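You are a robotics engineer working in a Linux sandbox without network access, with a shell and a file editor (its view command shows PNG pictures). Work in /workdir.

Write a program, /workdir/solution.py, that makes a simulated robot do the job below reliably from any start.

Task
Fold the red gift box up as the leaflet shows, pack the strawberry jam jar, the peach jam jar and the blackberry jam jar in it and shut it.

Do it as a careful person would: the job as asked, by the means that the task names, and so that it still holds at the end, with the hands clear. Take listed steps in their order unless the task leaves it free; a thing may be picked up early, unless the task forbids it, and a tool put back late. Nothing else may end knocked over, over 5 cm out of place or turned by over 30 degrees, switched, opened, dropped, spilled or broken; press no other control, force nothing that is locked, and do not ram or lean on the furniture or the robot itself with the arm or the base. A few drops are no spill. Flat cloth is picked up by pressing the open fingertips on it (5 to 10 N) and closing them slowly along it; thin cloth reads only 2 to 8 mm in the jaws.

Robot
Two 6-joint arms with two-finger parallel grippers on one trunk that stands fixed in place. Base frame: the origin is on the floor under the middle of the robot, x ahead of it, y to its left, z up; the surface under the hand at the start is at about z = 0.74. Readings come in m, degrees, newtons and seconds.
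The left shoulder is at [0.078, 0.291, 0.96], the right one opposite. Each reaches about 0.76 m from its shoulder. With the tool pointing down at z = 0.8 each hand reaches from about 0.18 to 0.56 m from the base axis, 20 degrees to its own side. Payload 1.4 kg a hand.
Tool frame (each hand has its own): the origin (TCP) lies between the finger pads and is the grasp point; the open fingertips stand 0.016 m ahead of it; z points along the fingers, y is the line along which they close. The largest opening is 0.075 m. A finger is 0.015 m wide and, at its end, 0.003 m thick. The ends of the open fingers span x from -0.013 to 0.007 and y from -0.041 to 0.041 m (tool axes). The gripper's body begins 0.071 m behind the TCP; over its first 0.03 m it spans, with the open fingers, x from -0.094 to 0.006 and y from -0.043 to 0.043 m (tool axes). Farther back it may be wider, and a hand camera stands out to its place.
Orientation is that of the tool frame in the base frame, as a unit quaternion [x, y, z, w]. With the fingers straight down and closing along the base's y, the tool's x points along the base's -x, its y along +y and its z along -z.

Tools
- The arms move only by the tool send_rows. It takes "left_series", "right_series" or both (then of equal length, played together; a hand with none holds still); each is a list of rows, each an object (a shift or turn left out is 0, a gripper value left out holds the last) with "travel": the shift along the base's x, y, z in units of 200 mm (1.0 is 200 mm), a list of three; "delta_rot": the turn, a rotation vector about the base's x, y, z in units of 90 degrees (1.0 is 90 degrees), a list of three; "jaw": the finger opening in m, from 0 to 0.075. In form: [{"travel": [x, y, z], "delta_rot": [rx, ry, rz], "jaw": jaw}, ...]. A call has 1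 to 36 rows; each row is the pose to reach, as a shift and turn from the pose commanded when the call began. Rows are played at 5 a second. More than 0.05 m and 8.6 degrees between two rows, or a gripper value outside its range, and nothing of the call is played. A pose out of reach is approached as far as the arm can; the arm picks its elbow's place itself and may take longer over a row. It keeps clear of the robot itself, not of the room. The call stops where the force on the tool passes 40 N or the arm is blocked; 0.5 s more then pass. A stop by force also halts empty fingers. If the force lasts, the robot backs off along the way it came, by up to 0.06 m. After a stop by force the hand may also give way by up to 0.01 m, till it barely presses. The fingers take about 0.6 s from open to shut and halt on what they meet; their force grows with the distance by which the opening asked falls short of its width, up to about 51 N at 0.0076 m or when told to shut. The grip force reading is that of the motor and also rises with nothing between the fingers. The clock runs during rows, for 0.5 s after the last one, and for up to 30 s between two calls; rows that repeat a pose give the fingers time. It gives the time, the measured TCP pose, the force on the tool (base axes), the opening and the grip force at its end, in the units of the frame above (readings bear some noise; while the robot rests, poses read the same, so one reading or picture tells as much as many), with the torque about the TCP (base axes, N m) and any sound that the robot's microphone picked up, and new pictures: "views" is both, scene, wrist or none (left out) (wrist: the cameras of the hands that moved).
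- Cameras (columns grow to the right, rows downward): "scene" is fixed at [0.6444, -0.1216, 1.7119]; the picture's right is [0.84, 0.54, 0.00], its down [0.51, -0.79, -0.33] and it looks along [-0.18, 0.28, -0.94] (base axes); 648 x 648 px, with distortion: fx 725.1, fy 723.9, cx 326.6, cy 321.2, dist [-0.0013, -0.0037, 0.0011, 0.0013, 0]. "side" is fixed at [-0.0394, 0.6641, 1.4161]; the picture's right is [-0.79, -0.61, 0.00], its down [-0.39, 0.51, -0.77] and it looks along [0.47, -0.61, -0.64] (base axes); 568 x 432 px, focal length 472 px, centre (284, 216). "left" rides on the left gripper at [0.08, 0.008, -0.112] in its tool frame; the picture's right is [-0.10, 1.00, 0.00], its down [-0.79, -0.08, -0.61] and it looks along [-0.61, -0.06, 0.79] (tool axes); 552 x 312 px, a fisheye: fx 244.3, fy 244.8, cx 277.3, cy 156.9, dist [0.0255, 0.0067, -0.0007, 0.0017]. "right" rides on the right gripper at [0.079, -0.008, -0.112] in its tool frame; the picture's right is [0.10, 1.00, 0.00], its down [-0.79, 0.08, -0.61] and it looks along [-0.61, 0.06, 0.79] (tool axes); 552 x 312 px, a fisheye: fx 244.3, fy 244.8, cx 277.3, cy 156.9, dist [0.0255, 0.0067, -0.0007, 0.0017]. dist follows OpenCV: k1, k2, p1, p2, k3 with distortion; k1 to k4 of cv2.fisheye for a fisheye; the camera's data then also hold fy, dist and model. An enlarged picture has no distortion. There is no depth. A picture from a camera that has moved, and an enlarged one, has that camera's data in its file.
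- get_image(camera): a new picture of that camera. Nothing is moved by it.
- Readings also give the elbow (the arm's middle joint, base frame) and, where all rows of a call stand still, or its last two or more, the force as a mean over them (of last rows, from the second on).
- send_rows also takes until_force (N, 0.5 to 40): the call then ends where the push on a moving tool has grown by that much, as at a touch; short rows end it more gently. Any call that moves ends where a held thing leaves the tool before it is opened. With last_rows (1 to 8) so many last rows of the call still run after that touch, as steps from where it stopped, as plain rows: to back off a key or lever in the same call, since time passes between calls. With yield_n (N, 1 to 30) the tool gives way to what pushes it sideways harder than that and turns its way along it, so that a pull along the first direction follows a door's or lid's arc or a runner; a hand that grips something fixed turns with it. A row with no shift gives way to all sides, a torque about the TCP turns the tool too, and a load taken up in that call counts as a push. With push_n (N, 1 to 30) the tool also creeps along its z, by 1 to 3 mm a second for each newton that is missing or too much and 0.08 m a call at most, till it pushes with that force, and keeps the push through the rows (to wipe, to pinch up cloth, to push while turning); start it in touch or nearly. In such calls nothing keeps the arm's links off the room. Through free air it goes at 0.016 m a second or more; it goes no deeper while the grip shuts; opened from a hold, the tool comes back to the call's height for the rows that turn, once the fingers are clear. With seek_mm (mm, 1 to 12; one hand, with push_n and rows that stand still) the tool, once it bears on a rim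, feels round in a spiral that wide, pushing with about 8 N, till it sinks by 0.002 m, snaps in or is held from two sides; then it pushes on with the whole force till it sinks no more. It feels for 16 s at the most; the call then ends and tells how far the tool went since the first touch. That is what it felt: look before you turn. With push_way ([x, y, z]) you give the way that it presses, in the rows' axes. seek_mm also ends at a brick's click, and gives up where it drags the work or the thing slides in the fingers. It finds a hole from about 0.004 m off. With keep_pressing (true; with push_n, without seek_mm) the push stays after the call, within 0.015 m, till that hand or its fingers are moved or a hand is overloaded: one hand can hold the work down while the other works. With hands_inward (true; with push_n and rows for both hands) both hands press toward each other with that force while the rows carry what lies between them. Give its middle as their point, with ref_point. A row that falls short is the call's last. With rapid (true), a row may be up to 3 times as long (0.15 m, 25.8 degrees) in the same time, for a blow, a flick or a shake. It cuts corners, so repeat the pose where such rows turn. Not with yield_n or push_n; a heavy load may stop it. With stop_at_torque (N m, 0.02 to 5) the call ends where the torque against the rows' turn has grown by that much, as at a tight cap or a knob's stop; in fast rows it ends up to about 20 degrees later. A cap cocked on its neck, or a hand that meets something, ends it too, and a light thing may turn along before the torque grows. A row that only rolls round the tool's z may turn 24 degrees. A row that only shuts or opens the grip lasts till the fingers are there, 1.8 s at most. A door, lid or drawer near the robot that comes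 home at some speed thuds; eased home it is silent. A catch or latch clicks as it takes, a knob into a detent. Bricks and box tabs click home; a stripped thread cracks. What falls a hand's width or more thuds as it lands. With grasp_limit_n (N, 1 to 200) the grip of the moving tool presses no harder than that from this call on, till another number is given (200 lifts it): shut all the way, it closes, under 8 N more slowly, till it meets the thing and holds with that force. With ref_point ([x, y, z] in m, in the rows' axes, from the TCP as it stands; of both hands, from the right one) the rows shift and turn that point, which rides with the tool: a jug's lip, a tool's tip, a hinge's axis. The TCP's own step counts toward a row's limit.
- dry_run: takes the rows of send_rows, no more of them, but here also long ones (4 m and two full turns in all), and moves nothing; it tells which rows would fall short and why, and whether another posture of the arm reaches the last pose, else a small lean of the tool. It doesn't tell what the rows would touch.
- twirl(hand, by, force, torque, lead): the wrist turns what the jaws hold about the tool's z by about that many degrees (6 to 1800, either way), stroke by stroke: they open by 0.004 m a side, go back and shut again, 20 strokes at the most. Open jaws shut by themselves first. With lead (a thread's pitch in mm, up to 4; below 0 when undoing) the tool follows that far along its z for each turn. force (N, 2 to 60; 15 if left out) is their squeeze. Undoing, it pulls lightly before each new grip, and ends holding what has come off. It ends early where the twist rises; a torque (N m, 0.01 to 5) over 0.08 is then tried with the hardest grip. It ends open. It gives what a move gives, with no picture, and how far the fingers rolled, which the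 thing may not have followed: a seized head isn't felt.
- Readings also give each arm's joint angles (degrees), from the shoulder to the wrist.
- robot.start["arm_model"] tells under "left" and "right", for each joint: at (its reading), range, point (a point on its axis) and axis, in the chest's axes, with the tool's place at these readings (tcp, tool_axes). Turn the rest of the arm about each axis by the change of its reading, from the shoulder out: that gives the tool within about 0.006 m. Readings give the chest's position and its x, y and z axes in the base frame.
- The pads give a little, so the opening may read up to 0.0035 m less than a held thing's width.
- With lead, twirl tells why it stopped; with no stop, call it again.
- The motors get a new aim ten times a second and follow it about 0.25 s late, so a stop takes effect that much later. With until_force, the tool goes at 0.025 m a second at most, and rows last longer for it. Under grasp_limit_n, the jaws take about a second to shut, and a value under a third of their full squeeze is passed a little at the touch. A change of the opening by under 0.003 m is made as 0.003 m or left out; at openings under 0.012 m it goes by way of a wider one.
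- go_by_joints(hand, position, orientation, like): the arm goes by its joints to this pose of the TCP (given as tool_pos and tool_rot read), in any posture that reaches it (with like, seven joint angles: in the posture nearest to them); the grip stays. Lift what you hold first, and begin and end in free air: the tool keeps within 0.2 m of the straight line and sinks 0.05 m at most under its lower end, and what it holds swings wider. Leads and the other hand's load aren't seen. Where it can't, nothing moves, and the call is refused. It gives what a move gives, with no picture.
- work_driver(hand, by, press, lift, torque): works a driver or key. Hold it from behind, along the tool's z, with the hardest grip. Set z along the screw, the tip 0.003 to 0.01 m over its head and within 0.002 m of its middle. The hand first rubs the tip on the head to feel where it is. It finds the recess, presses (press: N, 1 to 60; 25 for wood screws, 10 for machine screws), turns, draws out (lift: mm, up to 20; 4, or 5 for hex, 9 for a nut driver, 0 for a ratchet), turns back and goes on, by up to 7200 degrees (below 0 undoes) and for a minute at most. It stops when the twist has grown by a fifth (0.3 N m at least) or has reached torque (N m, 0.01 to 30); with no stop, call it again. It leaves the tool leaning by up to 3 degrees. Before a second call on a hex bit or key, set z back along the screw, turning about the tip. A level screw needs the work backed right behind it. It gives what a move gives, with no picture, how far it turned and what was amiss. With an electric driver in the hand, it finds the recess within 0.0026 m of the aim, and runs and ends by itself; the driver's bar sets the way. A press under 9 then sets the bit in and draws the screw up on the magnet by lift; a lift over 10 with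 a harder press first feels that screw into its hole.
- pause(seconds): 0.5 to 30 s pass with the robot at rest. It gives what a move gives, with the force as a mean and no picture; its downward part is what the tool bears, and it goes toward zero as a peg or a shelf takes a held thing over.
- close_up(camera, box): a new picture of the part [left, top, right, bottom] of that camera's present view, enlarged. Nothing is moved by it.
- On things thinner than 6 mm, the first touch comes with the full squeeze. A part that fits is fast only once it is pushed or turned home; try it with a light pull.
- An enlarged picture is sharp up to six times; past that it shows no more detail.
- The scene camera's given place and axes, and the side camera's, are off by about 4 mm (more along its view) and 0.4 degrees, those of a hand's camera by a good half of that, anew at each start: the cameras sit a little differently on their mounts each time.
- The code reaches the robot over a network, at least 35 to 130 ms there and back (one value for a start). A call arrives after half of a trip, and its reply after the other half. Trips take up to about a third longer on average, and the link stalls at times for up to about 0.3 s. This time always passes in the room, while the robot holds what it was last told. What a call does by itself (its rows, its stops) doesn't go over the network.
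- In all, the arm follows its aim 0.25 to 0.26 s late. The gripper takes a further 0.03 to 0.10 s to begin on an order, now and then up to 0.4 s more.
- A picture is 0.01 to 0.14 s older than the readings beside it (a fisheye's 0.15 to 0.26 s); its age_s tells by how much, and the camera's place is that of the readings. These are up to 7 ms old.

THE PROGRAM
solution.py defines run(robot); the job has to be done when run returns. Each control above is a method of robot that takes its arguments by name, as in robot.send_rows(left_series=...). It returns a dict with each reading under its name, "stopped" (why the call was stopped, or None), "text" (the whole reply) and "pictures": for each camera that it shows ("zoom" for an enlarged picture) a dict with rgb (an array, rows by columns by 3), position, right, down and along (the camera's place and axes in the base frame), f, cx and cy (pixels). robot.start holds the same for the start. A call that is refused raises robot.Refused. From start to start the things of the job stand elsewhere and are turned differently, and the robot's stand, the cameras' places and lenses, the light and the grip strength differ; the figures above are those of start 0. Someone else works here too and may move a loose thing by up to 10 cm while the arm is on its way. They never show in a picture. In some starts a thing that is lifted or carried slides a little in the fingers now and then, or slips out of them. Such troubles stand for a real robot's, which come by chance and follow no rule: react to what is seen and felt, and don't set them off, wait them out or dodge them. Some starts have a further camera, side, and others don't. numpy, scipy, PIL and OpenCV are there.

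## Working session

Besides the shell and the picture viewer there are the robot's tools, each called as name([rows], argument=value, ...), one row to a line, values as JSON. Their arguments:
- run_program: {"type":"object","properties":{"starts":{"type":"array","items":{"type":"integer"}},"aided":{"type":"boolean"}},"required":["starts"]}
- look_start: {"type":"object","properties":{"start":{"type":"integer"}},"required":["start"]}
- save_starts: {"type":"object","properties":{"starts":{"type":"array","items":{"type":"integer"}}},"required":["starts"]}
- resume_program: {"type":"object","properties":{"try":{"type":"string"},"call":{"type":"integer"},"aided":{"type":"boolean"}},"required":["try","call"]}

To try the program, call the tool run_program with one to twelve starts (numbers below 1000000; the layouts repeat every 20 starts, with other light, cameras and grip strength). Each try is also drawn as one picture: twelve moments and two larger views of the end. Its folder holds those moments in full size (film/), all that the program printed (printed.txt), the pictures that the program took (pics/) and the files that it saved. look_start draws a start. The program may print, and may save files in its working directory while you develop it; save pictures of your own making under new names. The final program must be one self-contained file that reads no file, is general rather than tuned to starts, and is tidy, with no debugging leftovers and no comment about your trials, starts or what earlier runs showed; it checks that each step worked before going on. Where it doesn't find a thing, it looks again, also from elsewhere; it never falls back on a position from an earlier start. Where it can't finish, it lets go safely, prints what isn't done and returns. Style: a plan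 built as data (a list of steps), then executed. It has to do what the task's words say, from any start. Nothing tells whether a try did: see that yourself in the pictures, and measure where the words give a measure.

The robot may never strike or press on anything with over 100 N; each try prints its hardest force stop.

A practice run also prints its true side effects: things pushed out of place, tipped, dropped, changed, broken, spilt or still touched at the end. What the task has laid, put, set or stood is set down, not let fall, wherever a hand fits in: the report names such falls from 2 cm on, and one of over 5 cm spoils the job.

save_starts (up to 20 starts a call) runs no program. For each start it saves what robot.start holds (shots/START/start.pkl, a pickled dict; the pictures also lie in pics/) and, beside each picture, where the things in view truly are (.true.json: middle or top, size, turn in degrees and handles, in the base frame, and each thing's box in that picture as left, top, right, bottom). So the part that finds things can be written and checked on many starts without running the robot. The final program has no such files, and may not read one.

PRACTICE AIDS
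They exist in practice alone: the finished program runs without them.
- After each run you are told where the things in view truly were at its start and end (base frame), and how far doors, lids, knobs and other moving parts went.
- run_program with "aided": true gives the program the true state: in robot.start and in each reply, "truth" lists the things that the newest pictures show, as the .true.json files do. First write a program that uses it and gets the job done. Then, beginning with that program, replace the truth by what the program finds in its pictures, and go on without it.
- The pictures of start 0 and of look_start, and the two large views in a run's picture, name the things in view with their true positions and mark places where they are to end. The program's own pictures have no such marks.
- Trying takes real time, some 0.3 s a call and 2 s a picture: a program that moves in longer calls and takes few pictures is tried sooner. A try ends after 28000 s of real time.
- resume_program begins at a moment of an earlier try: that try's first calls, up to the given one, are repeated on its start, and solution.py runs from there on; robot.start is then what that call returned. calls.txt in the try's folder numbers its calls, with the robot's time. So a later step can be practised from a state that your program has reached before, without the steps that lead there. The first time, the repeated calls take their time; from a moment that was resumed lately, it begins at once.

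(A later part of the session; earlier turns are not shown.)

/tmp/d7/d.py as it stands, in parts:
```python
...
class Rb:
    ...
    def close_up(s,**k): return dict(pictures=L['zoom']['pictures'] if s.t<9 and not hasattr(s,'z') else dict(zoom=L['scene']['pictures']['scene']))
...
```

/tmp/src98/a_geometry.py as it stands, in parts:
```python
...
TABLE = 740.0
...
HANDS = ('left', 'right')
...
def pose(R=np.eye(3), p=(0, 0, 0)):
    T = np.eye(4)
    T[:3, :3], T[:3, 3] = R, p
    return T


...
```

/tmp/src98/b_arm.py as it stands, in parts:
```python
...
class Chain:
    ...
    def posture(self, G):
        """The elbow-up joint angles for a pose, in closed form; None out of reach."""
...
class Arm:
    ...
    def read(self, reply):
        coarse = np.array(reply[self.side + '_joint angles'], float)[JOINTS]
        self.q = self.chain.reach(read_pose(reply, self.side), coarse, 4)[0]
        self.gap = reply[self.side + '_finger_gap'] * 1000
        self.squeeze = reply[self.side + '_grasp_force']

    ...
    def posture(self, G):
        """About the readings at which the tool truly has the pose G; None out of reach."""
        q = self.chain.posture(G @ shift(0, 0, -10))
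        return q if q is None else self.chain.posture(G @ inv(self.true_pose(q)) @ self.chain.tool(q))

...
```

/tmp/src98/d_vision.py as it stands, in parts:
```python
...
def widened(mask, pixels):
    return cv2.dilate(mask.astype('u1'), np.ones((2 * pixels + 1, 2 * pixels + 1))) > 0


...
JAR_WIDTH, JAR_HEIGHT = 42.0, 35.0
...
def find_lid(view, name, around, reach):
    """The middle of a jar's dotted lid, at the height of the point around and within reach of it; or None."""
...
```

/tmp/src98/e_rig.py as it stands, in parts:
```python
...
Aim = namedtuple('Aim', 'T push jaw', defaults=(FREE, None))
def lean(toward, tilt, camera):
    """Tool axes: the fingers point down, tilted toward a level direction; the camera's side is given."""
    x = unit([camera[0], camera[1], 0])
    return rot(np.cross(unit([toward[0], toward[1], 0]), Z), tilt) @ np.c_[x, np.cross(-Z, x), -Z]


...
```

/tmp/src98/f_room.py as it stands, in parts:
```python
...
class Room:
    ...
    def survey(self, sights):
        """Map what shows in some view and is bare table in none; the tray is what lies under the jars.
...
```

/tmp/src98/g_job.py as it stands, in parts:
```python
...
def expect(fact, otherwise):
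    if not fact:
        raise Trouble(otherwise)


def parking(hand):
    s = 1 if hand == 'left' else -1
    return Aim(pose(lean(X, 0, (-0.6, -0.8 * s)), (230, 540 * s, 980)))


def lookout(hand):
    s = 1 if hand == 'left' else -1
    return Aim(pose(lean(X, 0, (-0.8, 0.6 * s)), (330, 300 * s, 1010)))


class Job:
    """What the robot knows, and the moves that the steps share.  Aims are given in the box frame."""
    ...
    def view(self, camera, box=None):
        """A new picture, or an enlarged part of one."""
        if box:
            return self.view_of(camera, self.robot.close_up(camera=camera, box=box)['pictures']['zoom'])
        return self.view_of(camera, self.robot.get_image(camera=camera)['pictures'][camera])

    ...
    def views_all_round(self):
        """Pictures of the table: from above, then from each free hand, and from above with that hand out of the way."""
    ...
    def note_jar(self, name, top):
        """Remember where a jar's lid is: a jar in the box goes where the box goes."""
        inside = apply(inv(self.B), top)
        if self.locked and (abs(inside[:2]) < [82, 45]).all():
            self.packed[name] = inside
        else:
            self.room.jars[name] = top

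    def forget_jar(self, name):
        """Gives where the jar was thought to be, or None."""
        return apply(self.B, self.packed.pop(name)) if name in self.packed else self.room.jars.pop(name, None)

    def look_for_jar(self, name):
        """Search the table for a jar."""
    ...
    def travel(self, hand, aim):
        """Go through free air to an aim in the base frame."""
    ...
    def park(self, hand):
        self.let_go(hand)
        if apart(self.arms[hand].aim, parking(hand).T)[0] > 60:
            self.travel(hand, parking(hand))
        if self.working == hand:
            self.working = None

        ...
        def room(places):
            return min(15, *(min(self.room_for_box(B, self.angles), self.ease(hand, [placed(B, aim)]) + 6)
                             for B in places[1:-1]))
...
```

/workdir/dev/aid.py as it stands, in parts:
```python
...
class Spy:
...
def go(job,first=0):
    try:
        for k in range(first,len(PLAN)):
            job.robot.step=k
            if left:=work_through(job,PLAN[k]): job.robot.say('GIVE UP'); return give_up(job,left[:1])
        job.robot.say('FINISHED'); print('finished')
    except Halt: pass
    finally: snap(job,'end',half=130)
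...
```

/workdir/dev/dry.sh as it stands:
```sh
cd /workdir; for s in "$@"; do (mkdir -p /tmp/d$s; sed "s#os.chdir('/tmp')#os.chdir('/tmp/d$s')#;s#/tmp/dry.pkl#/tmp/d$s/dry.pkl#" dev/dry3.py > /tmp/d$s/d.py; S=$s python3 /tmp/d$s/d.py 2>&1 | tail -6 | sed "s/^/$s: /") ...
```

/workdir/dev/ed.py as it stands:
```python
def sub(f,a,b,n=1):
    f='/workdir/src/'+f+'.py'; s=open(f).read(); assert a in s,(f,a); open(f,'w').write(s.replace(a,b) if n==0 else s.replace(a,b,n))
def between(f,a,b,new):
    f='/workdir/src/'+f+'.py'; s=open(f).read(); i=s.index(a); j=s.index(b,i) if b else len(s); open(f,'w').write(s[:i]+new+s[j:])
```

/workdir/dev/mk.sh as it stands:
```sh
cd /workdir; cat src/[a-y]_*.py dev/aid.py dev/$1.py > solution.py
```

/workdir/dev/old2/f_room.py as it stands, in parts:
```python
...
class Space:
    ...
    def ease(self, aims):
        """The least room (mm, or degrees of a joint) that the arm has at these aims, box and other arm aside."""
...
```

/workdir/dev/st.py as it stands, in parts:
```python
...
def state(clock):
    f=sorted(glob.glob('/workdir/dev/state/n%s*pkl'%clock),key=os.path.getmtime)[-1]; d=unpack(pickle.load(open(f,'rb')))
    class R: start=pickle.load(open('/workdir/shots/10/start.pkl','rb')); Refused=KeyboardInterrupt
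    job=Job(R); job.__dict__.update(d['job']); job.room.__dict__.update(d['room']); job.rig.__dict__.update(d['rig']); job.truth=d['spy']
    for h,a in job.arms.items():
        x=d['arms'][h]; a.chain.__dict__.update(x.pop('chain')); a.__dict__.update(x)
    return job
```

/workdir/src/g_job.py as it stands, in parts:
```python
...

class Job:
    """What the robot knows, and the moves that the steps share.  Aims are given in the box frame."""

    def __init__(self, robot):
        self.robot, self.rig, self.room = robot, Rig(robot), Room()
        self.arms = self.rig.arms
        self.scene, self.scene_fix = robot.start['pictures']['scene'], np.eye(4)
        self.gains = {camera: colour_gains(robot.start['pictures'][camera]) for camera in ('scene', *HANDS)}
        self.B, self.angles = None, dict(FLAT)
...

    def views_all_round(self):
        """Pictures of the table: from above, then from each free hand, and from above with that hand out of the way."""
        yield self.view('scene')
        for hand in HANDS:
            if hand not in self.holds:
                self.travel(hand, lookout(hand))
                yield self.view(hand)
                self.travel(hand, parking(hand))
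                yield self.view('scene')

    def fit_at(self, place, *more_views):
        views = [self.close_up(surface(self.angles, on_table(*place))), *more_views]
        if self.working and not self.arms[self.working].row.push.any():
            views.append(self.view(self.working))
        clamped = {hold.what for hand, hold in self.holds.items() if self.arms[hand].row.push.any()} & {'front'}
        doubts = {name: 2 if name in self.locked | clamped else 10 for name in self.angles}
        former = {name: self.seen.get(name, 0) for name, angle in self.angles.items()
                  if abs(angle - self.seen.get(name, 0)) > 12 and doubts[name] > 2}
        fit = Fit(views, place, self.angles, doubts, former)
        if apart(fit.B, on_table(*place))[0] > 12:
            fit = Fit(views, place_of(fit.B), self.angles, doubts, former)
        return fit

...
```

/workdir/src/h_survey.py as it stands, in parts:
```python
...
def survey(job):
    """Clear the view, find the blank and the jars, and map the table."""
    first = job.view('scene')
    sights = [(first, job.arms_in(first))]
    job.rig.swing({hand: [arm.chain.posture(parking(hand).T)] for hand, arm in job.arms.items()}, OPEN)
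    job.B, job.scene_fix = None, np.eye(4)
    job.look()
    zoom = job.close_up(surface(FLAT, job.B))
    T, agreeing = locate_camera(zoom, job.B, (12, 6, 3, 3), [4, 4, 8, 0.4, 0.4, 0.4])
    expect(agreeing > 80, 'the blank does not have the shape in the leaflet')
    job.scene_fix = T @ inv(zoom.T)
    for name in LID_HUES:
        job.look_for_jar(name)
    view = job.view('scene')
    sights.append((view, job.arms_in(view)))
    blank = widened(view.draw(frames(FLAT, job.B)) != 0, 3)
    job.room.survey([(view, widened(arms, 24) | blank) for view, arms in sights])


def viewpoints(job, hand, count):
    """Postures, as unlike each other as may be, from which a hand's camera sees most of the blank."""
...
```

```bash
cd /workdir; cat > /tmp/t3.py <<'E'
exec(open('/workdir/dev/st.py').read())
job=state('998.7_')
for hand,s in (('right',-1),('left',1)):
  for x,y,z,t in ((400,60,975,0),(400,60,975,15),(400,30,985,20),(380,40,985,20),(400,0,990,25)):
    a=Aim(pose(lean(X,t,(-0.8,0.6*s)),(x,y*s,z))); q=job.arms[hand].posture(a.T); print(hand,x,y,z,t,q if q is None else q.round(),round(job.ease(hand,[a])))
E
python3 /tmp/t3.py; sed -n '/class Space/,$p' src/f_room.py; grep -n "lookout" src/*.py dev/*.py | grep -v "^dev/e"
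```

```text
right 400 60 975 0 [36. 50. 33. 95. 92. -3.] -7
right 400 60 975 15 [ 40.  32.  64.  71. 102.  -1.] 17
right 400 30 985 20 [ 44.  33.  60.  70. 106.   3.] 18
right 380 40 985 20 [ 45.  27.  69.  67. 106.   3.] 21
right 400 0 990 25 [ 48.  36.  55.  69. 110.   6.] 19
left 400 60 975 0 None -99
left 400 60 975 15 [38. 35. 59. 75. 99. -0.] 13
left 400 30 985 20 [ 42.  37.  54.  75. 104.   3.] 13
left 380 40 985 20 [ 43.  31.  64.  71. 104.   4.] 17
left 400 0 990 25 [ 46.  40.  50.  74. 108.   6.] 14
class Space:
    """What one arm has to keep clear of."""

    def __init__(self, job, hand):
        self.job, self.arm, other = job, job.arms[hand], job.arms[OTHER[hand]]
        box = np.zeros((1, 3)) if job.B is None else surface(job.angles, job.B)
        self.obstacles = list(zip(map(cKDTree, (*other.body(other.q, other.gap), box)), (18, 18 + LINK_RADIUS, CARD / 2)))

    def from_other_arm(self, q, gap):
        return min(tree.query(points)[0].min() - radius - thickness
                   for points, radius in zip(self.arm.body(q, gap), (0, LINK_RADIUS))
                   for tree, thickness in self.obstacles[:2])

    def clearance(self, q, gap):
        hand, links = self.arm.body(q, gap)
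        found = [hand[:, 2].min() - TABLE, self.arm.chain.from_trunk(q, gap) + 8]
        for points, radius in ((hand, 0), (links, LINK_RADIUS)):
            found.append(self.job.room.clearance(points).min() - radius)
            for tree, thickness in self.obstacles:
                near = tree.query(points, distance_upper_bound=radius + thickness + 30)[0].min()
                found.append(near - radius - thickness)
        return min(found)

    def route(self, start, goal, gap):
        """Postures that lead from start to goal, with straight joint moves between them."""
        chain, stops = self.arm.chain, [start, goal]
        for q in (start, goal):
            T = chain.tool(q)
            level = (T[:3, 3] - chain.points[0]) * [1, 1, 0]
            upright = pose(lean(X, 0, -level), T[:3, 3])
            home, inward = np.array([330, chain.points[0, 1] * 1.25, 1000]) - T[:3, 3], 0.3 * Z - unit(level)
            for back, move, straighten in ((45, 0 * Z, 0), (0, 50 * Z, 0), (50, 60 * Z, 0), (110, 20 * Z, 0),
                                           (0, 130 * Z, 0.3), (40, 170 * Z, 0.6), (0, home, 0), (0, home, 1),
                                           (0, 80 * inward, 0), (0, 150 * inward, 0.5)):
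                stops.append(chain.posture(shift(move) @ blend(T, upright, straighten) @ shift(0, 0, -back)))
        for t, up in product((0.3, 0.7), (0, 70)):
            stops.append(chain.posture(shift(0, 0, up) @ blend(chain.tool(start), chain.tool(goal), t)))
        stops = np.array(stops[:2] + [q for q in stops[2:] if chain.margin(q) > 3])
        at_ends = np.array([self.clearance(q, gap) for q in (start, goal)]) - 2
        weight = np.array([8, 8, 6, 4, 4, 1.5])     # about how many mm the hand goes for a degree of each joint

        def is_free(a, b, slack):
            way = np.linspace(a, b, int(norm((b - a) * weight) / 18) + 2)
            needed = np.minimum(14, (at_ends + 0.12 * cdist(way * weight, stops[:2] * weight)).min(1)) - slack
            return all(self.clearance(way[k], gap) > needed[k] for k in np.argsort(np.arange(len(way)) % 4))
        for slack in (0, 4, 9, 13):
            costs, free = cdist(stops, stops, 'chebyshev') + 10, set()
            while (before := dijkstra(costs, indices=0, return_predecessors=True)[1])[1] >= 0:
                path = [1]
                while path[0]:
                    path.insert(0, before[path[0]])
                for leg in zip(path, path[1:]):
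                    if leg not in free and not is_free(*stops[list(leg)], slack):
                        costs[leg] = np.inf
                        break
                    free.add(leg)
                else:
                    return stops[path[1:]]
        raise Cramped(f'no free way for the {self.arm.side} arm')


src/g_job.py:18:def lookout(hand):
src/g_job.py:88:                self.travel(hand, lookout(hand))
```

```bash
cd /workdir; cat > /tmp/e3.py <<'E'
exec(open('/workdir/dev/ed.py').read())
between('g_job','def lookout(hand):','class Job','''def lookouts(hand):
    s = 1 if hand == 'left' else -1
    return [Aim(pose(lean(X, tilt, (-0.8, 0.6 * s)), (x, y * s, z))) for x, y, z, tilt in ((330, 300, 1010, 0), (380, 40, 985, 20))]


''')
between('g_job','    def views_all_round','    def fit_at','''    def views_all_round(self):
        """Pictures of the table: from the scene camera, then from that and each free hand as its arm moves about."""
        yield self.view('scene')
        for hand in HANDS:
            for aim in (*lookouts(hand), parking(hand)) if hand not in self.holds else ():
                with suppress(Cramped):
                    self.travel(hand, aim)
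                    yield self.view('scene')
                    yield self.view(hand)

''')
sub('h_survey','''    job.room.survey([(view, widened(arms, 24) | blank) for view, arms in sights])
''','''    job.room.survey([(view, widened(arms, 24) | blank) for view, arms in sights])
    for hand in HANDS:
        job.park(hand)
''')
E
python3 /tmp/e3.py; sed -n '1,/class Space/p' src/f_room.py; sh dev/mk.sh x2; sh dev/dry.sh 7 9 2>&1 | tail -12
```

```text
# ---------------------------------------------------------------- the room

class Room:
    """The table's front edge, the loose jars, and how far each spot is from something low or tall."""
    CELL = 5
    XS, YS = np.arange(100, 860, CELL), np.arange(-700, 800, CELL)
    LOW, TALL = TABLE + 14, TABLE + 230

    def __init__(self):
        self.edge, self.jars = 0.0, {}
        self.taken = self.low = np.zeros((len(self.XS), len(self.YS)), bool)
        self.measure()

    def survey(self, sights):
        """Map what shows in some view and is bare table in none; the tray is what lies under the jars.

        Each sight is a view and its pixels that tell nothing.
        """
        bare = seen = np.zeros(self.taken.shape, bool)
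        for view, hidden in sights:
            buff, (warm, yellow) = is_buff(view.rgb) & ~hidden, hues(view.rgb)
            warm, yellow, green = (c / np.median(c[buff]) for c in (warm + 1, yellow, view.rgb[..., 1]))
            plain = buff & (abs(warm - 1) < 0.085) & (yellow > 0.62) & (green > 0.5)
            bare, seen = (old | (view.from_above(image, self.XS, self.YS, TABLE) > 0.5)
                          for old, image in ((bare, plain), (seen, ~hidden)))
        ahead = abs(self.YS - 50) < 400
        share = bare[:, ahead].sum(1) / (seen[:, ahead].sum(1) + 5)
        self.edge = self.XS[np.argmax(share > 0.6)]
        over_table = (self.XS[:, None] > self.edge + 10) & (bare.sum(0) > 2)
        taken = cv2.morphologyEx((seen & ~bare & over_table).astype('u1'), cv2.MORPH_CLOSE, np.ones((5, 5)))
        cells = np.stack(np.meshgrid(self.XS, self.YS, indexing='ij'), -1)
        from_jars = np.min([norm(cells - jar[:2], axis=2) for jar in self.jars.values()], axis=0)
        self.taken = (cv2.morphologyEx(taken, cv2.MORPH_OPEN, np.ones((4, 4))) > 0) | (from_jars < 52)
        self.low = from_jars < 115
        self.measure()

    def measure(self):
        self.spaces = [np.minimum(cv2.distanceTransform((~(self.taken & kind)).astype('u1'), cv2.DIST_L2, 5), 99)
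                       * self.CELL for kind in (self.low, ~self.low)]

    def clearance(self, points):
        """Each point's distance from the things on the table."""
        i, j = (np.clip(np.round((points[..., k] - axis[0]) / self.CELL), 0, len(axis) - 1).astype(int)
                for k, axis in enumerate((self.XS, self.YS)))
        things = [(space[i, j], top) for space, top in zip(self.spaces, (self.LOW, self.TALL))]
        things += [(norm(points[..., :2] - top[:2], axis=-1) - JAR_WIDTH / 2, top[2]) for top in self.jars.values()]
        return np.min([np.hypot(np.maximum(beside, 0), np.maximum(points[..., 2] - top, 0))
                       for beside, top in things], axis=0)


class Space:
9: finished
9: 2work_through/lift_flap l {'room': 0}; 6work_through/take_jar r {'room': 0}; 
9: 1[381.224.-7.] 2[395.160.-24.] 3[374.225.-90.] 4[398.202.-89.] 5[385.100.-90.] 7[420.160.-80.]
9: sim 798 s, cpu 31 s
7: finished
7: 5park/travel l {'room': 0}; 6work_through/take_jar r {'room': 0}; 9park/travel l {'room': 0}; 
7: 1[370.221.-5.] 2[395.160.-24.] 3[374.225.-90.] 4[398.202.-89.] 5[385.100.-90.] 7[420.160.-80.]
7: sim 803 s, cpu 40 s
```

```bash
cd /workdir; grep -n "TROUBLE\|UNFIN\|LOOK\|^##" runs/098_start227/log.txt | cut -c1-190 | sed -n '8,60p'
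```

```text
93:## 2 lift the tuck flap off the table [384. 161. -24.]
116:   LOOK 193 [-0.6  0.1  0.7] 0.80 tuck:5+13 calls 2
118:## 2 fold the back wall up [386. 162. -23.]
120:TROUBLE the box is not as it was left raise_back/approach/expect
121:UNFINISHED {'front': 78, 'tuck': 5}
123:## 2 lift the tuck flap off the table [386. 162. -23.]
141:   LOOK 223 [-0.8  0.1  0.5] 0.73 tuck:31-13 calls 2
143:## 2 fold the back wall up [387. 164. -24.]
159:## 3 move the box to where the hands can work on it [386. 162. -25.]
164:## 3 lift the right side flap off the table [383. 223. -89.]
181:## 3 lift the left side flap off the table [384. 219. -89.]
199:## 3 fold the right back ear in [385. 222. -89.]
212:## 3 fold the right front ear in [386. 221. -89.]
218:## 3 crease the right side flap [386. 221. -89.]
233:## 4 move the box to where the hands can work on it [387. 222. -88.]
239:## 4 fold the left back ear in [388. 202. -89.]
251:   LOOK 360 [-0.7  7.2  0.2] 0.59 calls 2
253:## 4 fold the left front ear in [396. 203. -89.]
259:## 4 crease the left side flap [390. 202. -89.]
276:## 5 roll the left side wall in and lock it [390. 202. -90.]
287:   LOOK 404 [ 0.4 -0.5  0.6] 0.83 lid:4+6 calls 2
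307:TROUBLE left hand out of reach, approached as far as the arm can build_side/lock_side/release/grip/play/play
312:## 5 move the box to where the hands can work on it [397. 195. -82.]
315:   LOOK 434 [0.1 4.3 0.6] 0.70 calls 2
324:## 5 roll the right side wall in and lock it [389. 213. -89.]
345:TROUBLE right hand out of reach, approached as far as the arm can build_side/lock_side/move/move/play/play
350:   LOOK 476 [ 0.1 -0.4 -0.2] 0.66 innerR:100-130 outerR:90-11 topR:79-42 calls 2
351:UNFINISHED {'front': 90, 'tuck': 17, 'back': 88, 'lid': 2, 'innerR': -30, 'innerL': 96, 'back earR': 77, 'front earR': 91, 'outerR': 79, 'topR': 38, 'back earL': 90, 'front earL': 90, 'o
353:## 5 move the box to where the hands can work on it [395. 219. -87.]
356:   LOOK 481 [-0.1 -0.1 -0.3] 0.72 innerR:100-127 topR:79-47 calls 2
363:   LOOK 489 [ 0.  -0.8  0.4] 0.68 innerR:100-126 topR:80-46 calls 2
365:## 5 move the box to where the hands can work on it [386. 172. -89.]
376:## 5 see that the side walls hold [382. 102. -89.]
378:## 6 take the strawberry jam jar [382. 102. -89.]
385:## 6 stand the strawberry jam jar in the box [382. 102. -89.]
393:## 6 take the peach jam jar [382. 102. -89.]
400:## 6 stand the peach jam jar in the box [382. 102. -89.]
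409:## 6 take the blackberry jam jar [382. 102. -89.]
414:TROUBLE the right fingers shut to 0.0 mm take_jar/pinch/expect
416:UNFINISHED {'front': 90, 'tuck': 17, 'back': 88, 'lid': 2, 'innerR': 96, 'innerL': 96, 'back earR': 90, 'front earR': 90, 'outerR': 91, 'topR': 84, 'back earL': 89, 'front earL': 90, 'ou
418:## 6 take the blackberry jam jar [382. 102. -89.]
428:## 6 stand the blackberry jam jar in the box [382. 102. -89.]
438:## 7 move the box to where the hands can work on it [382. 102. -89.]
448:## 7 fold the right lid wing [413. 142. -81.]
461:## 7 fold the left lid wing [413. 142. -81.]
478:## 8 tuck the lid in [414. 142. -82.]
494:   LOOK 642 [0.1 0.2 0.7] 0.87 lid:92+14 calls 2
496:## 9 take the hands away and check the box [414. 143. -80.]
```

```bash
cd /workdir; sed -n '276,352p;409,427p' runs/098_start227/log.txt | cut -c1-210; cat src/j_sides.py
```

```text
## 5 roll the left side wall in and lock it [390. 202. -90.]
391 755s stand_by/travel l(-214,8,150) e(1,-1,-0) g30.0
392 757s let_go/release r(50,-46,33) e(1,1,-1) g2.7 S50
393 759s let_go/release r(50,-46,34) e(1,1,-0) g27.4 front=87
394 760s approach/let_go r(77,-48,79) e(-2,-2,-1) g27.4
395 764s approach/travel r(137,115,98) e(1,2,-9) g64.6
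398 767s build_side/hold_lid r(65,106,73) e(1,1,-0) g64.6
399 770s build_side/hold_lid r(62,82,89) e(1,2,-1) g13.7 back=67 box -1,-7,-3,0,0
400 772s hold_lid/pinch r(63,74,92) e(-0,2,1) g2.3 S30 back=71 lid=5 box 1,-4,-0,2,1
401 774s build_side/hold_lid r(62,49,97) e(-2,-2,3) g2.3 S31 back=88 lid=4 box 1,-5,-0,1,0
402 777s approach/travel l(-134,-17,94) e(-0,1,-3) g74.9 outerL=18 box 1,-5,-0,1,0
   LOOK 404 [ 0.4 -0.5  0.6] 0.83 lid:4+6 calls 2
405 781s roll_side/raise_outer l(-118,-4,25) e(-2,0,2) g74.9 frontearL=102 wingL=-1
406 785s roll_side/raise_outer l(-79,-4,84) e(2,-1,-0) g74.9 frontearL=94 outerL=89 backearL=89
407 787s build_side/roll_side l(-82,-6,62) e(2,-5,-5) g46.0 outerL=90
408 789s build_side/roll_side l(-72,-9,53) e(2,-6,-3) g46.0 front=82 topL=67 innerL=29
409 791s build_side/roll_side l(-71,-7,44) e(2,-4,-4) g43.3 topL=81 innerL=35
410 793s build_side/roll_side l(-78,-3,36) e(2,-1,0) g30.0 topL=90 innerL=53 box 2,-2,0,0,0
   !! {'stopped': 'stopped in row 3 (left hand): the held thing left the tool; the commanded pose is now the measured one', 'stopped in row 3 (left hand)': 'the held thing left the tool; the commanded pose is n
412 796s build_side/roll_side r(60,47,96) e(-2,-3,3) g2.3 S31 frontearL=90 innerL=73
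413 797s build_side/roll_side l(-84,-3,34) e(-0,2,3) g18.6
413 797s build_side/roll_side l(-84,-3,34) e(-0,2,3) g18.6
414 799s lock_side/squeeze_side l(-84,-3,34) e(1,2,6) g16.7 S50 r(1,-3,2) frontearL=93 topL=80 innerL=85 outerL=91 backearL=96
415 800s lock_side/squeeze_side l(-88,-3,34) e(1,3,6) g8.4 S47 frontearL=90 topL=66 innerL=114 backearL=90
416 802s lock_side/squeeze_side l(-88,-3,34) e(-3,3,7) g10.3 S50 topL=72 innerL=108
417 804s lock_side/pinch l(-88,-3,34) e(-3,4,6) g11.8 S7 topL=76 innerL=104
   !! {'heard': 'click'}
418 806s build_side/lock_side l(-89,-2,33) e(-4,5,6) g11.8 S8 front=86 topL=80 innerL=100
419 808s lock_side/release l(-89,-3,31) e(-0,-2,-2) g11.8 S7 front=87
   !! {'left hand out of reach, approached as far as the arm can': "row 1 (row 1: the arm can't take that pose from this posture; short by 0.0 m and 3.0 degrees)"}
421 810s lock_side/release l(-89,-3,32) e(0,-0,0) g18.6 front=88 outerL=90
TROUBLE left hand out of reach, approached as far as the arm can build_side/lock_side/release/grip/play/play
424 812s let_go/release l(-89,-3,32) e(0,-0,-0) g43.7
425 813s recover/let_go l(-83,-32,77) e(-1,3,1) g43.7
426 818s recover/let_go r(151,52,124) e(1,2,-3) g42.2 box 6,13,7,0,0
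MARK  429 820.6
## 5 move the box to where the hands can work on it [397. 195. -82.]
430 825s park/travel l(-366,-122,224) e(-1,-3,-0) g43.7 lid=0
432 830s approach/travel r(76,-52,88) e(-3,-4,-7) g30.4
   LOOK 434 [0.1 4.3 0.6] 0.70 calls 2
435 832s bring/take r(67,-43,63) e(-4,-0,-1) g30.4 box -0,-4,-1,0,0
436 833s take/settle r(68,-44,63) e(-1,-0,-1) g30.4 box -0,-4,-1,0,0
437 835s bring/take r(53,-42,33) e(1,1,-1) g30.4 box -0,-4,-1,0,0
438 838s take/pinch r(49,-47,34) e(-1,2,0) g2.7 S27 box 2,2,-1,1,0
439 842s bring/carry r(49,-47,35) e(1,1,1) g2.7 S27 box -20,-10,-8,1,0
440 843s let_go/release r(46,-45,36) e(-3,3,1) g27.7 box 3,0,-0,0,0
441 845s bring/let_go r(79,-49,79) e(1,-0,-2) g27.7 box 3,0,-0,0,0
MARK  444 846.8
## 5 roll the right side wall in and lock it [389. 213. -89.]
445 850s stand_by/travel r(215,10,151) e(0,1,0) g27.7
446 858s approach/travel l(-78,-47,93) e(-1,1,-2) g29.6
449 861s clamp_front/take l(-71,-46,64) e(-1,1,0) g29.6
450 863s clamp_front/take l(-52,-47,34) e(-0,-0,-0) g29.6
451 865s take/pinch l(-50,-47,32) e(2,0,-2) g2.7 S30
452 867s build_side/clamp_front l(-50,-48,32) e(2,-1,-2) g2.7 S50 front=90
453 870s approach/travel r(133,-21,96) e(-0,1,1) g74.5
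456 873s roll_side/raise_outer r(116,-4,22) e(-0,-1,-0) g74.5 frontearR=105
457 877s roll_side/raise_outer r(81,-5,81) e(2,-2,-5) g74.9 backearR=88 outerR=81 frontearR=92
458 879s build_side/roll_side r(86,-9,58) e(2,-5,-8) g46.4
459 882s build_side/roll_side r(73,-11,52) e(-1,-6,-3) g46.4 outerR=88 topR=71 innerR=29
460 883s build_side/roll_side r(70,-9,45) e(-2,-5,-2) g43.3 outerR=89 topR=82 innerR=34
461 885s build_side/roll_side r(76,-7,38) e(-2,-2,2) g28.5 backearR=89 topR=98 innerR=44
462 886s build_side/roll_side r(82,-6,38) e(-2,-1,7) g18.2 outerR=90 innerR=61 frontearR=90
463 888s lock_side/squeeze_side r(81,-6,41) e(-6,2,14) g17.1 S47 r(-1,3,-0) backearR=96 topR=92 innerR=69 frontearR=96 box -2,3,1,2,1
464 890s lock_side/squeeze_side r(86,-7,39) e(-3,1,11) g8.7 S42 backearR=90 topR=69 innerR=111 frontearR=90 box -2,3,1,0,0
465 891s lock_side/squeeze_side r(85,-8,39) e(-4,4,11) g9.9 S50 topR=76 innerR=104 box -5,6,2,0,0
466 893s lock_side/pinch r(86,-8,39) e(-3,5,11) g10.6 S10 topR=77 innerR=103 box -5,6,2,1,0
   !! {'right hand out of reach, approached as far as the arm can': 'row 3 (row 3: the arm would meet the other arm; short by 0.013 m and 2.0 degrees)'}
468 895s build_side/lock_side r(86,-7,39) e(0,2,1) g10.6 S10 box -5,6,1,0,0
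TROUBLE right hand out of reach, approached as far as the arm can build_side/lock_side/move/move/play/play
471 899s recover/let_go r(103,-52,105) e(-2,-0,-1) g74.9 topR=79 innerR=100 box -5,6,1,1,0
472 901s let_go/release l(-50,-47,32) e(-0,0,-0) g2.3 S50 box -5,6,1,1,0
473 902s let_go/release l(-51,-48,32) e(0,-1,-0) g27.4 box -5,6,2,0,0
474 904s recover/let_go l(-78,-44,78) e(2,2,-2) g27.4 box -5,6,2,0,0
   LOOK 476 [ 0.1 -0.4 -0.2] 0.66 innerR:100-130 outerR:90-11 topR:79-42 calls 2
UNFINISHED {'front': 90, 'tuck': 17, 'back': 88, 'lid': 2, 'innerR': -30, 'innerL': 96, 'back earR': 77, 'front earR': 91, 'outerR': 79, 'topR': 38, 'back earL': 90, 'front earL': 90, 'outerL': 90, 'topL': 84}
MARK  477 906.2
## 6 take the blackberry jam jar [382. 102. -89.]
542 1031s take_jar/travel r(370,83,80) e(2,4,0) g57.8
   LID blackberry 120 fisheye [ 2.1 -2.8  0.5]
544 1033s action/take_jar r(371,82,24) e(-1,2,-0) g57.8 black(351,23,38)t0
545 1036s take_jar/pinch r(371,81,22) e(-1,1,-2) g0.0
TROUBLE the right fingers shut to 0.0 mm take_jar/pinch/expect
548 1038s recover/let_go r(384,68,76) e(-1,1,-0) g0.0
UNFINISHED {'front': 90, 'tuck': 17, 'back': 88, 'lid': 2, 'innerR': 96, 'innerL': 96, 'back earR': 90, 'front earR': 90, 'outerR': 91, 'topR': 84, 'back earL': 89, 'front earL': 90, 'outerL': 90, 'topL': 85}
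MARK  551 1040.3
## 6 take the blackberry jam jar [382. 102. -89.]
   LID blackberry 550 radial [2.1 1.6 0.5]
   LID blackberry 45 None [1.1 2.1 0.5]
554 1044s take_jar/travel r(351,23,76) e(-1,1,-3) g58.1
   LID blackberry 120 fisheye [ 1.6 -0.9  0.5]
556 1046s action/take_jar r(355,25,26) e(2,3,1) g58.1
557 1047s take_jar/settle r(356,22,25) e(0,-1,0) g58.1
558 1049s take_jar/pinch r(356,22,25) e(1,-2,0) g40.7 S26
559 1051s action/take_jar r(354,25,79) e(1,2,-0) g40.7 S27 black(351,26,94)t1
MARK  560 1051.9
# ---------------------------------------------------------------- the side walls

UNROLLED = 52, 53, 60       # how the outer wall, its top and the inner wall stand when the tab has not caught


def side_axes(e, tilt, sweep):
    """Tool axes for work on a side wall: tilted outward, and reaching in from the front by sweep."""
    return rot(e * Y, tilt) @ lean(Y, sweep, -Y)


def outward(e, angle):
    """The direction that rises by an angle from pointing out of the box's end."""
    return np.array([e * cos(angle), 0, sin(angle)])


def scoop(e, outer, fold, tilt, lap, off=0):
    """The outer finger under the inner wall's free edge, lapping it by lap."""
    top = np.interp(fold, [20, 55], [0, 10])
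    crease, along, normal = face('inner' + END[e], side_folds(e, outer, top, fold - top))
    R, up = side_axes(e, tilt, 15), outward(e, 90 - tilt)
    tip = crease + 58 * along - CARD / 2 * normal - lap * (up if up @ normal > 0 else along)
    return at(tip + off * outward(e, -tilt) - 12 * Y, R, fingertip(R, e * X, 60), jaw=60)


def deep_pinch(e, outer, slope, gap, beyond=0.5, off=0, down=0):
    """The fingers astride the inner wall and the wall's top, their ends at the outer wall's top crease."""
    crease, along, _ = face('outer' + END[e], {'outer' + END[e]: outer})
    R = side_axes(e, 90 - slope, 23)
    tip = crease + 58.5 * along + beyond * outward(e, slope) + (CARD / 2 + off) * outward(e, slope - 90)
    return at(tip - 12 * Y, R, fingertip(R, e * X, max(gap, CARD), 6), -down * Z, gap)


def prop(e, outer, tilt, gap, lap, sweep=35, inward=0, down=0, jaw=None):
    """The outer fingertip on the outer wall, lap below its top."""
    crease, along, normal = face('outer' + END[e], {'outer' + END[e]: outer})
    R, up = side_axes(e, tilt, sweep), outward(e, 90 - tilt)
    tip = crease + 59 * along - CARD / 2 * normal - lap * (up if up @ normal > 0 else along)
    return at(tip - 9 * Y, R, fingertip(R, e * X, gap, 6), inward * normal - down * Z, gap if jaw is None else jaw)


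def on_side(e, down=0, rock=0):
    """The rolled side wall in the fingers, which may be rocked inward."""
    return prop(e, 90 + rock, -rock, 9, 36, down=down, jaw=0)


def side_folds(e, outer, top, inner):
    return {'outer' + END[e]: outer, 'top' + END[e]: top, 'inner' + END[e]: inner}


def rising(e, outer, higher=0):
    """The open hand that pushes the outer wall up, with the inner wall between its fingers.

    Two thirds of the way up, the inner wall jams between the fingers unless the outer one is pushed near its top.
    """
    tilt, push, lap = (np.interp(outer, [22, 30, 40, 55, 70, 80, 88], values) for values in (
        [23, 28, 38, 50, 58, 62, 62], [0, 0, 0.5, 1, 2, 2.5, 2.5], [10, 10, 9, 7, 7, 8.5, 10]))
    return prop(e, outer, tilt, OPEN, lap - higher * (40 < outer < 85), 25, push)


def before_roll(e, outer):
    aim = rising(e, max(outer - 3 * (outer > 25), 16))
    return Aim(shift(7 * outward(e, 23 - max(outer, 23))) @ aim.T @ shift(0, 0, 2), FREE, OPEN)


def crease_top(job, e):
    """Lift the side flap and crease it where the wall's top begins, so that it will roll over there."""
    def under_edge():
        outer = job.angles.get('outer' + END[e], 0)
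        return scoop(e, outer, slope_of('inner' + END[e], job.angles) - outer - 4, 32, 16, off=5)
    hand = HAND_AT[e]
    clamp_front(job, -e)
    job.approach(hand, backed(under_edge(), 50))
    job.move(hand, [backed(under_edge(), 20)])
    job.rig.settle(hand)
    job.move(hand, [under_edge()], speed=8, rest=0)
    lifting = [scoop(e, outer, np.interp(outer, [0, 6], [32, 55]), 32, np.interp(outer, [0, 15], [17, 22]))
               for outer in (0, 3, 6, 15, 25, 40, 55, 70) if outer >= job.angles.get('outer' + END[e], 0)]
    job.angles.update(side_folds(e, 21, 50, 18))
    job.move(hand, lifting, speed=10)
    job.move(hand, [scoop(e, 45, 35, 35, 30), deep_pinch(e, 42, 50, 60, 21, 3), deep_pinch(e, 42, 50, 60, off=2),
                    deep_pinch(e, 42, 48, 8, off=1)], speed=8)
    job.rig.settle(hand, 2)
    job.move(hand, [deep_pinch(e, 42, 46, 0)], rest=0)
    job.pinch(hand, 200)
    job.move(hand, [deep_pinch(e, outer, slope, 0, down=down) for outer, slope, down in
                    ((33, 65, 0.5), (20, 82, 1), (8, 95, 1.5), (2, 101, 1.5), (0, 105, 1.5))], speed=6, spin=4)
    job.move(hand, [deep_pinch(e, 30, 92, 0), prop(e, 28, 5, 30, 3, 23)], speed=8)
    job.move(hand, [backed(prop(e, 28, 5, 30, 3, 23), 85)], rest=0)


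def raise_outer(job, e):
    """Push the outer wall upright.  If the hand lags, the inner wall has jammed: go back and push higher up."""
    hand, outer = HAND_AT[e], min(job.angles['outer' + END[e]], 80)
    job.holds[hand] = Hold('nothing')
    job.move(hand, [backed(before_roll(e, outer), 40), before_roll(e, outer)], speed=12, rest=0)
    for higher in (0, 2.5, 4.5):
        way = [rising(e, angle, higher) for angle in (22, 30, 40, 55, 70, 80, 88) if angle > outer - 8]
        job.move(hand, way, speed=8)
        if (job.tool(hand) - way[-1].T)[:3, 3] @ outward(e, -45) < 9:
            return
        job.move(hand, way[-2::-1], speed=8)
    raise Trouble('the inner wall jams between the fingers')


def roll_side(job, e):
    """Raise the outer wall and roll the inner one over the ears; keep hold of both."""
    hand, unrolled = HAND_AT[e], prop(e, 52, 10, OPEN, 8)
    job.approach(hand, raised(backed(before_roll(e, job.angles['outer' + END[e]]), 45), 35))
    raise_outer(job, e)
    job.holds[hand] = Hold('side', [prop(e, 85, 5, 40, 25), unrolled, backed(unrolled, 70)], side_folds(e, *UNROLLED))
    for tilt, gap, lap, sweep, inward, down in ((60, 46, 15, 28, 2.5, 2), (25, 46, 18, 35, 1.5, 2), (10, 43, 20, 37, 1, 1.5),
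                                                (0, 30, 28, 36, 0, 1), (0, 20, 33, 35, 0, 0)):
        job.move(hand, [prop(e, 89, tilt, gap, lap, sweep, inward, down)], speed=4, rest=1)
        tip = apply(job.tool(hand), fingertip(side_axes(e, 0, 0), e * X, gap, 6))
        expect(job.arms[hand].gap < gap + 5 and tip[2] < 59, 'the inner wall does not roll over')


def squeeze_side(job, e):
    """Squeeze the inner wall flat against the ears; rock it to and fro while its tab catches on the base."""
    hand = HAND_AT[e]
    for _ in range(4):
        job.move(hand, [on_side(e, rock=7)], speed=4, grasp_limit_n=200)
        if job.arms[hand].gap < 10.5:
            break
        job.move(hand, [on_side(e)], speed=4)


def lock_side(job, e, clicks):
    """Draw the inner wall down in a light grip until its tab clicks into the slot; keep hold of it."""
    hand = HAND_AT[e]
    for (grip, down), rock in product(((7, 11), (4, 13), (10, 15), (6, 15)), (7, 0)):
        if rock and job.rig.clicks == clicks:
            squeeze_side(job, e)
            job.pinch(hand, grip, 6, 14)
        if job.rig.clicks == clicks:
            job.move(hand, [on_side(e, down, rock)], speed=4, rest=4)
    expect(job.rig.clicks > clicks, 'the tab did not click')
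    job.holds[hand] = Hold('side')
    note_locked(job, e)
    job.release(hand, 7)
    job.move(hand, [on_side(e)._replace(jaw=None)], speed=8)
    job.pinch(hand, 22, 6, 14)
    job.move(hand, [on_side(e, 8)], speed=4, rest=0)


def note_locked(job, e):
    folds = {**side_folds(e, 90, 84, 96), 'front': 89, 'back': 89, 'front ear' + END[e]: 90, 'back ear' + END[e]: 90}
    job.angles.update(folds)
    job.locked |= set(folds)


def is_locked(job, e):
    """Whether a side wall has clicked, or is seen to stay rolled in with no hand on it."""
    outer = 'outer' + END[e]
    if HAND_AT[e] not in job.holds and min(job.seen.get(outer, 0), job.angles[outer]) > 82:
        note_locked(job, e)
    return outer in job.locked


def on_lid_edge(e, back, lid, gap=0, pull=0, down=0):
    """The fingers astride a flat wing, their ends on the lid; they do not follow a lid that leans far back."""
    T, askew = frames({'back': back, 'lid': lid})['lid'], max(76 - back - lid, 0) * (gap > 0)
    R = rot(X, back + lid + askew - 90) @ lean(-e * X, 65, e * X)
    return at(apply(T, (e * 62, 144, CARD / 2 - askew / 3)), R, TIP - 6 * X, T[:3, :3] @ [0, -down, pull], gap + askew)


def lid_hold(job, e):
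    """The hold on the lid, which is left where the lid will stay by itself."""
    back = 89 if job.locked else 74
    way_out = [on_lid_edge(e, back, 0), on_lid_edge(e, back, 0, 40)]
    return Hold('lid', [*way_out, backed(way_out[-1], 92)], {'back': back, 'lid': 0})


def hold_lid(job, e):
    """Pinch the lid from one side, stand it and the back wall upright, and hold the box down by it."""
    def astride(gap=44):
        return on_lid_edge(e, job.angles['back'], job.angles['lid'], gap)
    hand = HAND_AT[e]
    stand_by(job, -e)
    job.approach(hand, backed(astride(), 80))
    job.holds[hand] = lid_hold(job, e)
    job.move(hand, [backed(astride(), 72), astride()], speed=12, rest=0)
    back = max(job.angles['back'], 76 - job.angles['lid'])
    job.angles['back'] = back
    job.move(hand, [astride(14)], speed=7)
    job.pinch(hand, 30)
    lid, pull = (0, 0) if job.locked else (2, 1.5)
    job.move(hand, [on_lid_edge(e, back + t * (90 - back), lid, 0, t * pull, 6) for t in (0.2, 0.4, 0.6, 0.8, 1)], speed=6)
    job.angles.update(back=88, lid=2 * lid)


def build_side(job, e):
    """Roll a side wall in and lock it.  The first locks only with the front wall upright and the back wall held so."""
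    other, first, clicks = HAND_AT[-e], not job.locked, job.rig.clicks
    if job.angles['front'] < 84 if first else job.holding(other) != 'side':
        clamp_front(job, -e)
    if first:
        hold_lid(job, -e)
    roll_side(job, e)
    lock_side(job, e, clicks)
    if first:
        job.holds[other] = lid_hold(job, -e)


def check_sides(job):
    """See that the side walls stay in with no hand on them."""
    for e in END:
        job.let_go(HAND_AT[e])
        job.seen.update(side_folds(e, *UNROLLED))
    job.locked.clear()
    job.look()
    standing = [e for e in END if job.angles['outer' + END[e]] > 76]
    for e in standing:
        note_locked(job, e)
    expect(len(standing) == 2, 'a side wall has come open again')
```

```bash
cd /workdir; cat > dev/x5.py <<'E'
STOP[:]=[1]
def run(robot):
    go(Job(Spy(robot)))
E
sh dev/mk.sh x5
```

```text
(no output)
```

run_program(starts=[226], aided=true)

```text
start 226: the program ran to its end; ended at 115 s after 70 calls; force stops 0; side effects: none; picture: runs/100_start226/film.png
truly, at the start (base frame, m): red gift box middle [0.411, 0.182, 0.741], turned -36.0 degrees; strawberry jam jar middle [0.396, -0.1, 0.761], turned -83.0 degrees; red gift box inside top [0.413, 0.186, 0.743], turned -36.0 degrees; peach jam jar middle [0.47, -0.092, 0.761], turned -83.0 degrees; blackberry jam jar middle [0.545, -0.083, 0.761], turned -83.0 degrees; red gift box left outer wall middle [0.314, 0.254, 0.741], turned to -0.0 degrees (shut 90.0, open 0.0); red gift box left front ear middle [0.28, 0.187, 0.741], turned to -0.0 degrees (shut 90.0, open 0.0); red gift box left wall top middle [0.288, 0.273, 0.741], turned to -0.0 degrees (shut 90.0, open 0.0); red gift box front wall middle [0.366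, 0.122, 0.741], turned to 0.0 degrees (shut 90.0, open 0.0); red gift box left back ear middle [0.368, 0.306, 0.741], turned to 0.0 degrees (shut 90.0, open 0.0); red gift box left inner wall middle [0.263, 0.292, 0.741], turned to -0.0 degrees (shut 90.0, open 0.0); red gift box back wall middle [0.456, 0.243, 0.741], turned to -0.0 degrees (shut 90.0, open 0.0); red gift box left lid wing middle [0.419, 0.362, 0.741], turned to 0.0 degrees (shut 90.0, open 0.0); red gift box lid middle [0.5, 0.303, 0.741], turned to -0.0 degrees (shut 90.0, open 0.0); red gift box right front ear middle [0.453, 0.059, 0.741], turned to -0.0 degrees (shut 90.0, open 0.0); red gift box right outer wall middle [0.507, 0.111, 0.741], turned to -0.0 degrees (shut 90.0, open 0.0)
truly, at the end (base frame, m): red gift box middle [0.411, 0.182, 0.741], turned -36.0 degrees; strawberry jam jar middle [0.396, -0.1, 0.761], turned -83.0 degrees; red gift box inside top [0.413, 0.186, 0.743], turned -36.0 degrees; peach jam jar middle [0.47, -0.092, 0.761], turned -83.0 degrees; blackberry jam jar middle [0.545, -0.083, 0.761], turned -83.0 degrees; red gift box left inner wall middle [0.263, 0.292, 0.741], turned to -0.0 degrees (shut 90.0, open 0.0); red gift box left lid wing middle [0.419, 0.362, 0.741], turned to 0.0 degrees (shut 90.0, open 0.0); red gift box left back ear middle [0.368, 0.306, 0.741], turned to 0.0 degrees (shut 90.0, open 0.0); red gift box left wall top middle [0.288, 0.273, 0.741], turned to -0.0 degrees (shut 90.0, open 0.0); red gift box left outer wall middle [0.314, 0.254, 0.741], turned to -0.0 degrees (shut 90.0, open 0.0); red gift box left front ear middle [0.28, 0.187, 0.741], turned to -0.0 degrees (shut 90.0, open 0.0); red gift box tuck flap middle [0.541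, 0.359, 0.741], turned to -0.0 degrees (shut 90.0, open 0.0); red gift box lid middle [0.5, 0.303, 0.741], turned to -0.0 degrees (shut 90.0, open 0.0); red gift box back wall middle [0.456, 0.243, 0.741], turned to -0.0 degrees (shut 90.0, open 0.0)
truly, parts that move: red gift box left outer wall turns from 90 (shut) to 0 (open) degrees: -0 at the start, -0 to -0 on the way, -0 at the end; red gift box left front ear turns from 90 (shut) to 0 (open) degrees: -0 at the start, -0 to -0 on the way, -0 at the end; red gift box left wall top turns from 90 (shut) to 0 (open) degrees: -0 at the start, -0 to -0 on the way, -0 at the end; red gift box front wall turns from 90 (shut) to 0 (open) degrees: 0 at the start, 0 to 0 on the way, 0 at the end; red gift box left back ear turns from 90 (shut) to 0 (open) degrees: 0 at the start, 0 to 0 on the way, 0 at the end; red gift box left inner wall turns from 90 (shut) to 0 (open) degrees: -0 at the start, -0 to -0 on the way, -0 at the end; red gift box back wall turns from 90 (shut) to 0 (open) degrees: -0 at the start, -0 to -0 on the way, -0 at the end; red gift box left lid wing turns from 90 (shut) to 0 (open) degrees: 0 at the start, 0 to 0 on the way, 0 at the end
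```

```bash
cd /workdir; cut -c1-130 runs/100_start226/log.txt | head -40
```

```text
## 0 find the blank and the jars False
2 4s action/survey
   LID strawberry 550 radial None
7 11s views_all_round/travel l(-147,41,252) e(-1,-3,-2) g74.9
   LID strawberry 550 radial None
   LID strawberry 550 fisheye None
10 15s views_all_round/travel l(53,-133,228) e(0,0,-2) g74.9
   LID strawberry 550 radial None
   LID strawberry 550 fisheye [-18.4  26.    0.5]
   LID strawberry 45 None None
   LID peach 550 radial None
15 19s views_all_round/travel l(-144,43,255) e(1,1,1) g74.9
   LID peach 550 radial None
   LID peach 550 fisheye None
18 23s views_all_round/travel l(52,-135,229) e(-1,-2,-1) g74.9
   LID peach 550 radial None
   LID peach 550 fisheye [-20.4  26.3   0.5]
   LID peach 45 None None
   LID blackberry 550 radial None
23 28s views_all_round/travel l(-147,43,255) e(-2,0,1) g74.9
   LID blackberry 550 radial None
   LID blackberry 550 fisheye None
26 32s views_all_round/travel l(54,-134,231) e(1,-1,1) g74.9
   LID blackberry 550 radial None
   LID blackberry 550 fisheye [-22.9  28.2   0.5]
   LID blackberry 45 None None
31 37s park/travel l(-369,176,222) e(-2,-2,-1) g74.9
## 0 calibrate the right arm [422. 179. -36.]
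## 0 calibrate the left arm [422. 180. -36.]
MARK  68 114.8
```

```bash
cd /workdir; cat > /tmp/e4.py <<'E'
exec(open('/workdir/dev/ed.py').read())
between('g_job','    def look_for_jar','    # ---- moving','''    def look_for_jar(self, name):
        """Search the table for a jar; what a hand's camera sees from afar is less exact, and is the last resort."""
        self.forget_jar(name)
        rough = None
        for view in self.views_all_round():
            top = find_lid(view, name, np.array([420, 0, TABLE + 4 + JAR_HEIGHT]), 550)
            if top is not None:
                corners = top + [[70, 70, 0], [-70, -70, 0], [70, -70, 0], [-70, 70, 0]]
                closer = find_lid(self.close_up(corners), name, top, 45)
                if closer is not None:
                    return self.note_jar(name, closer)
                rough = top if view.is_on_hand else rough
        expect(rough is not None, f'the {name} jam jar is not in sight')
        self.note_jar(name, rough)

''')
E
python3 /tmp/e4.py; sh dev/mk.sh x5
```

```text
(no output)
```

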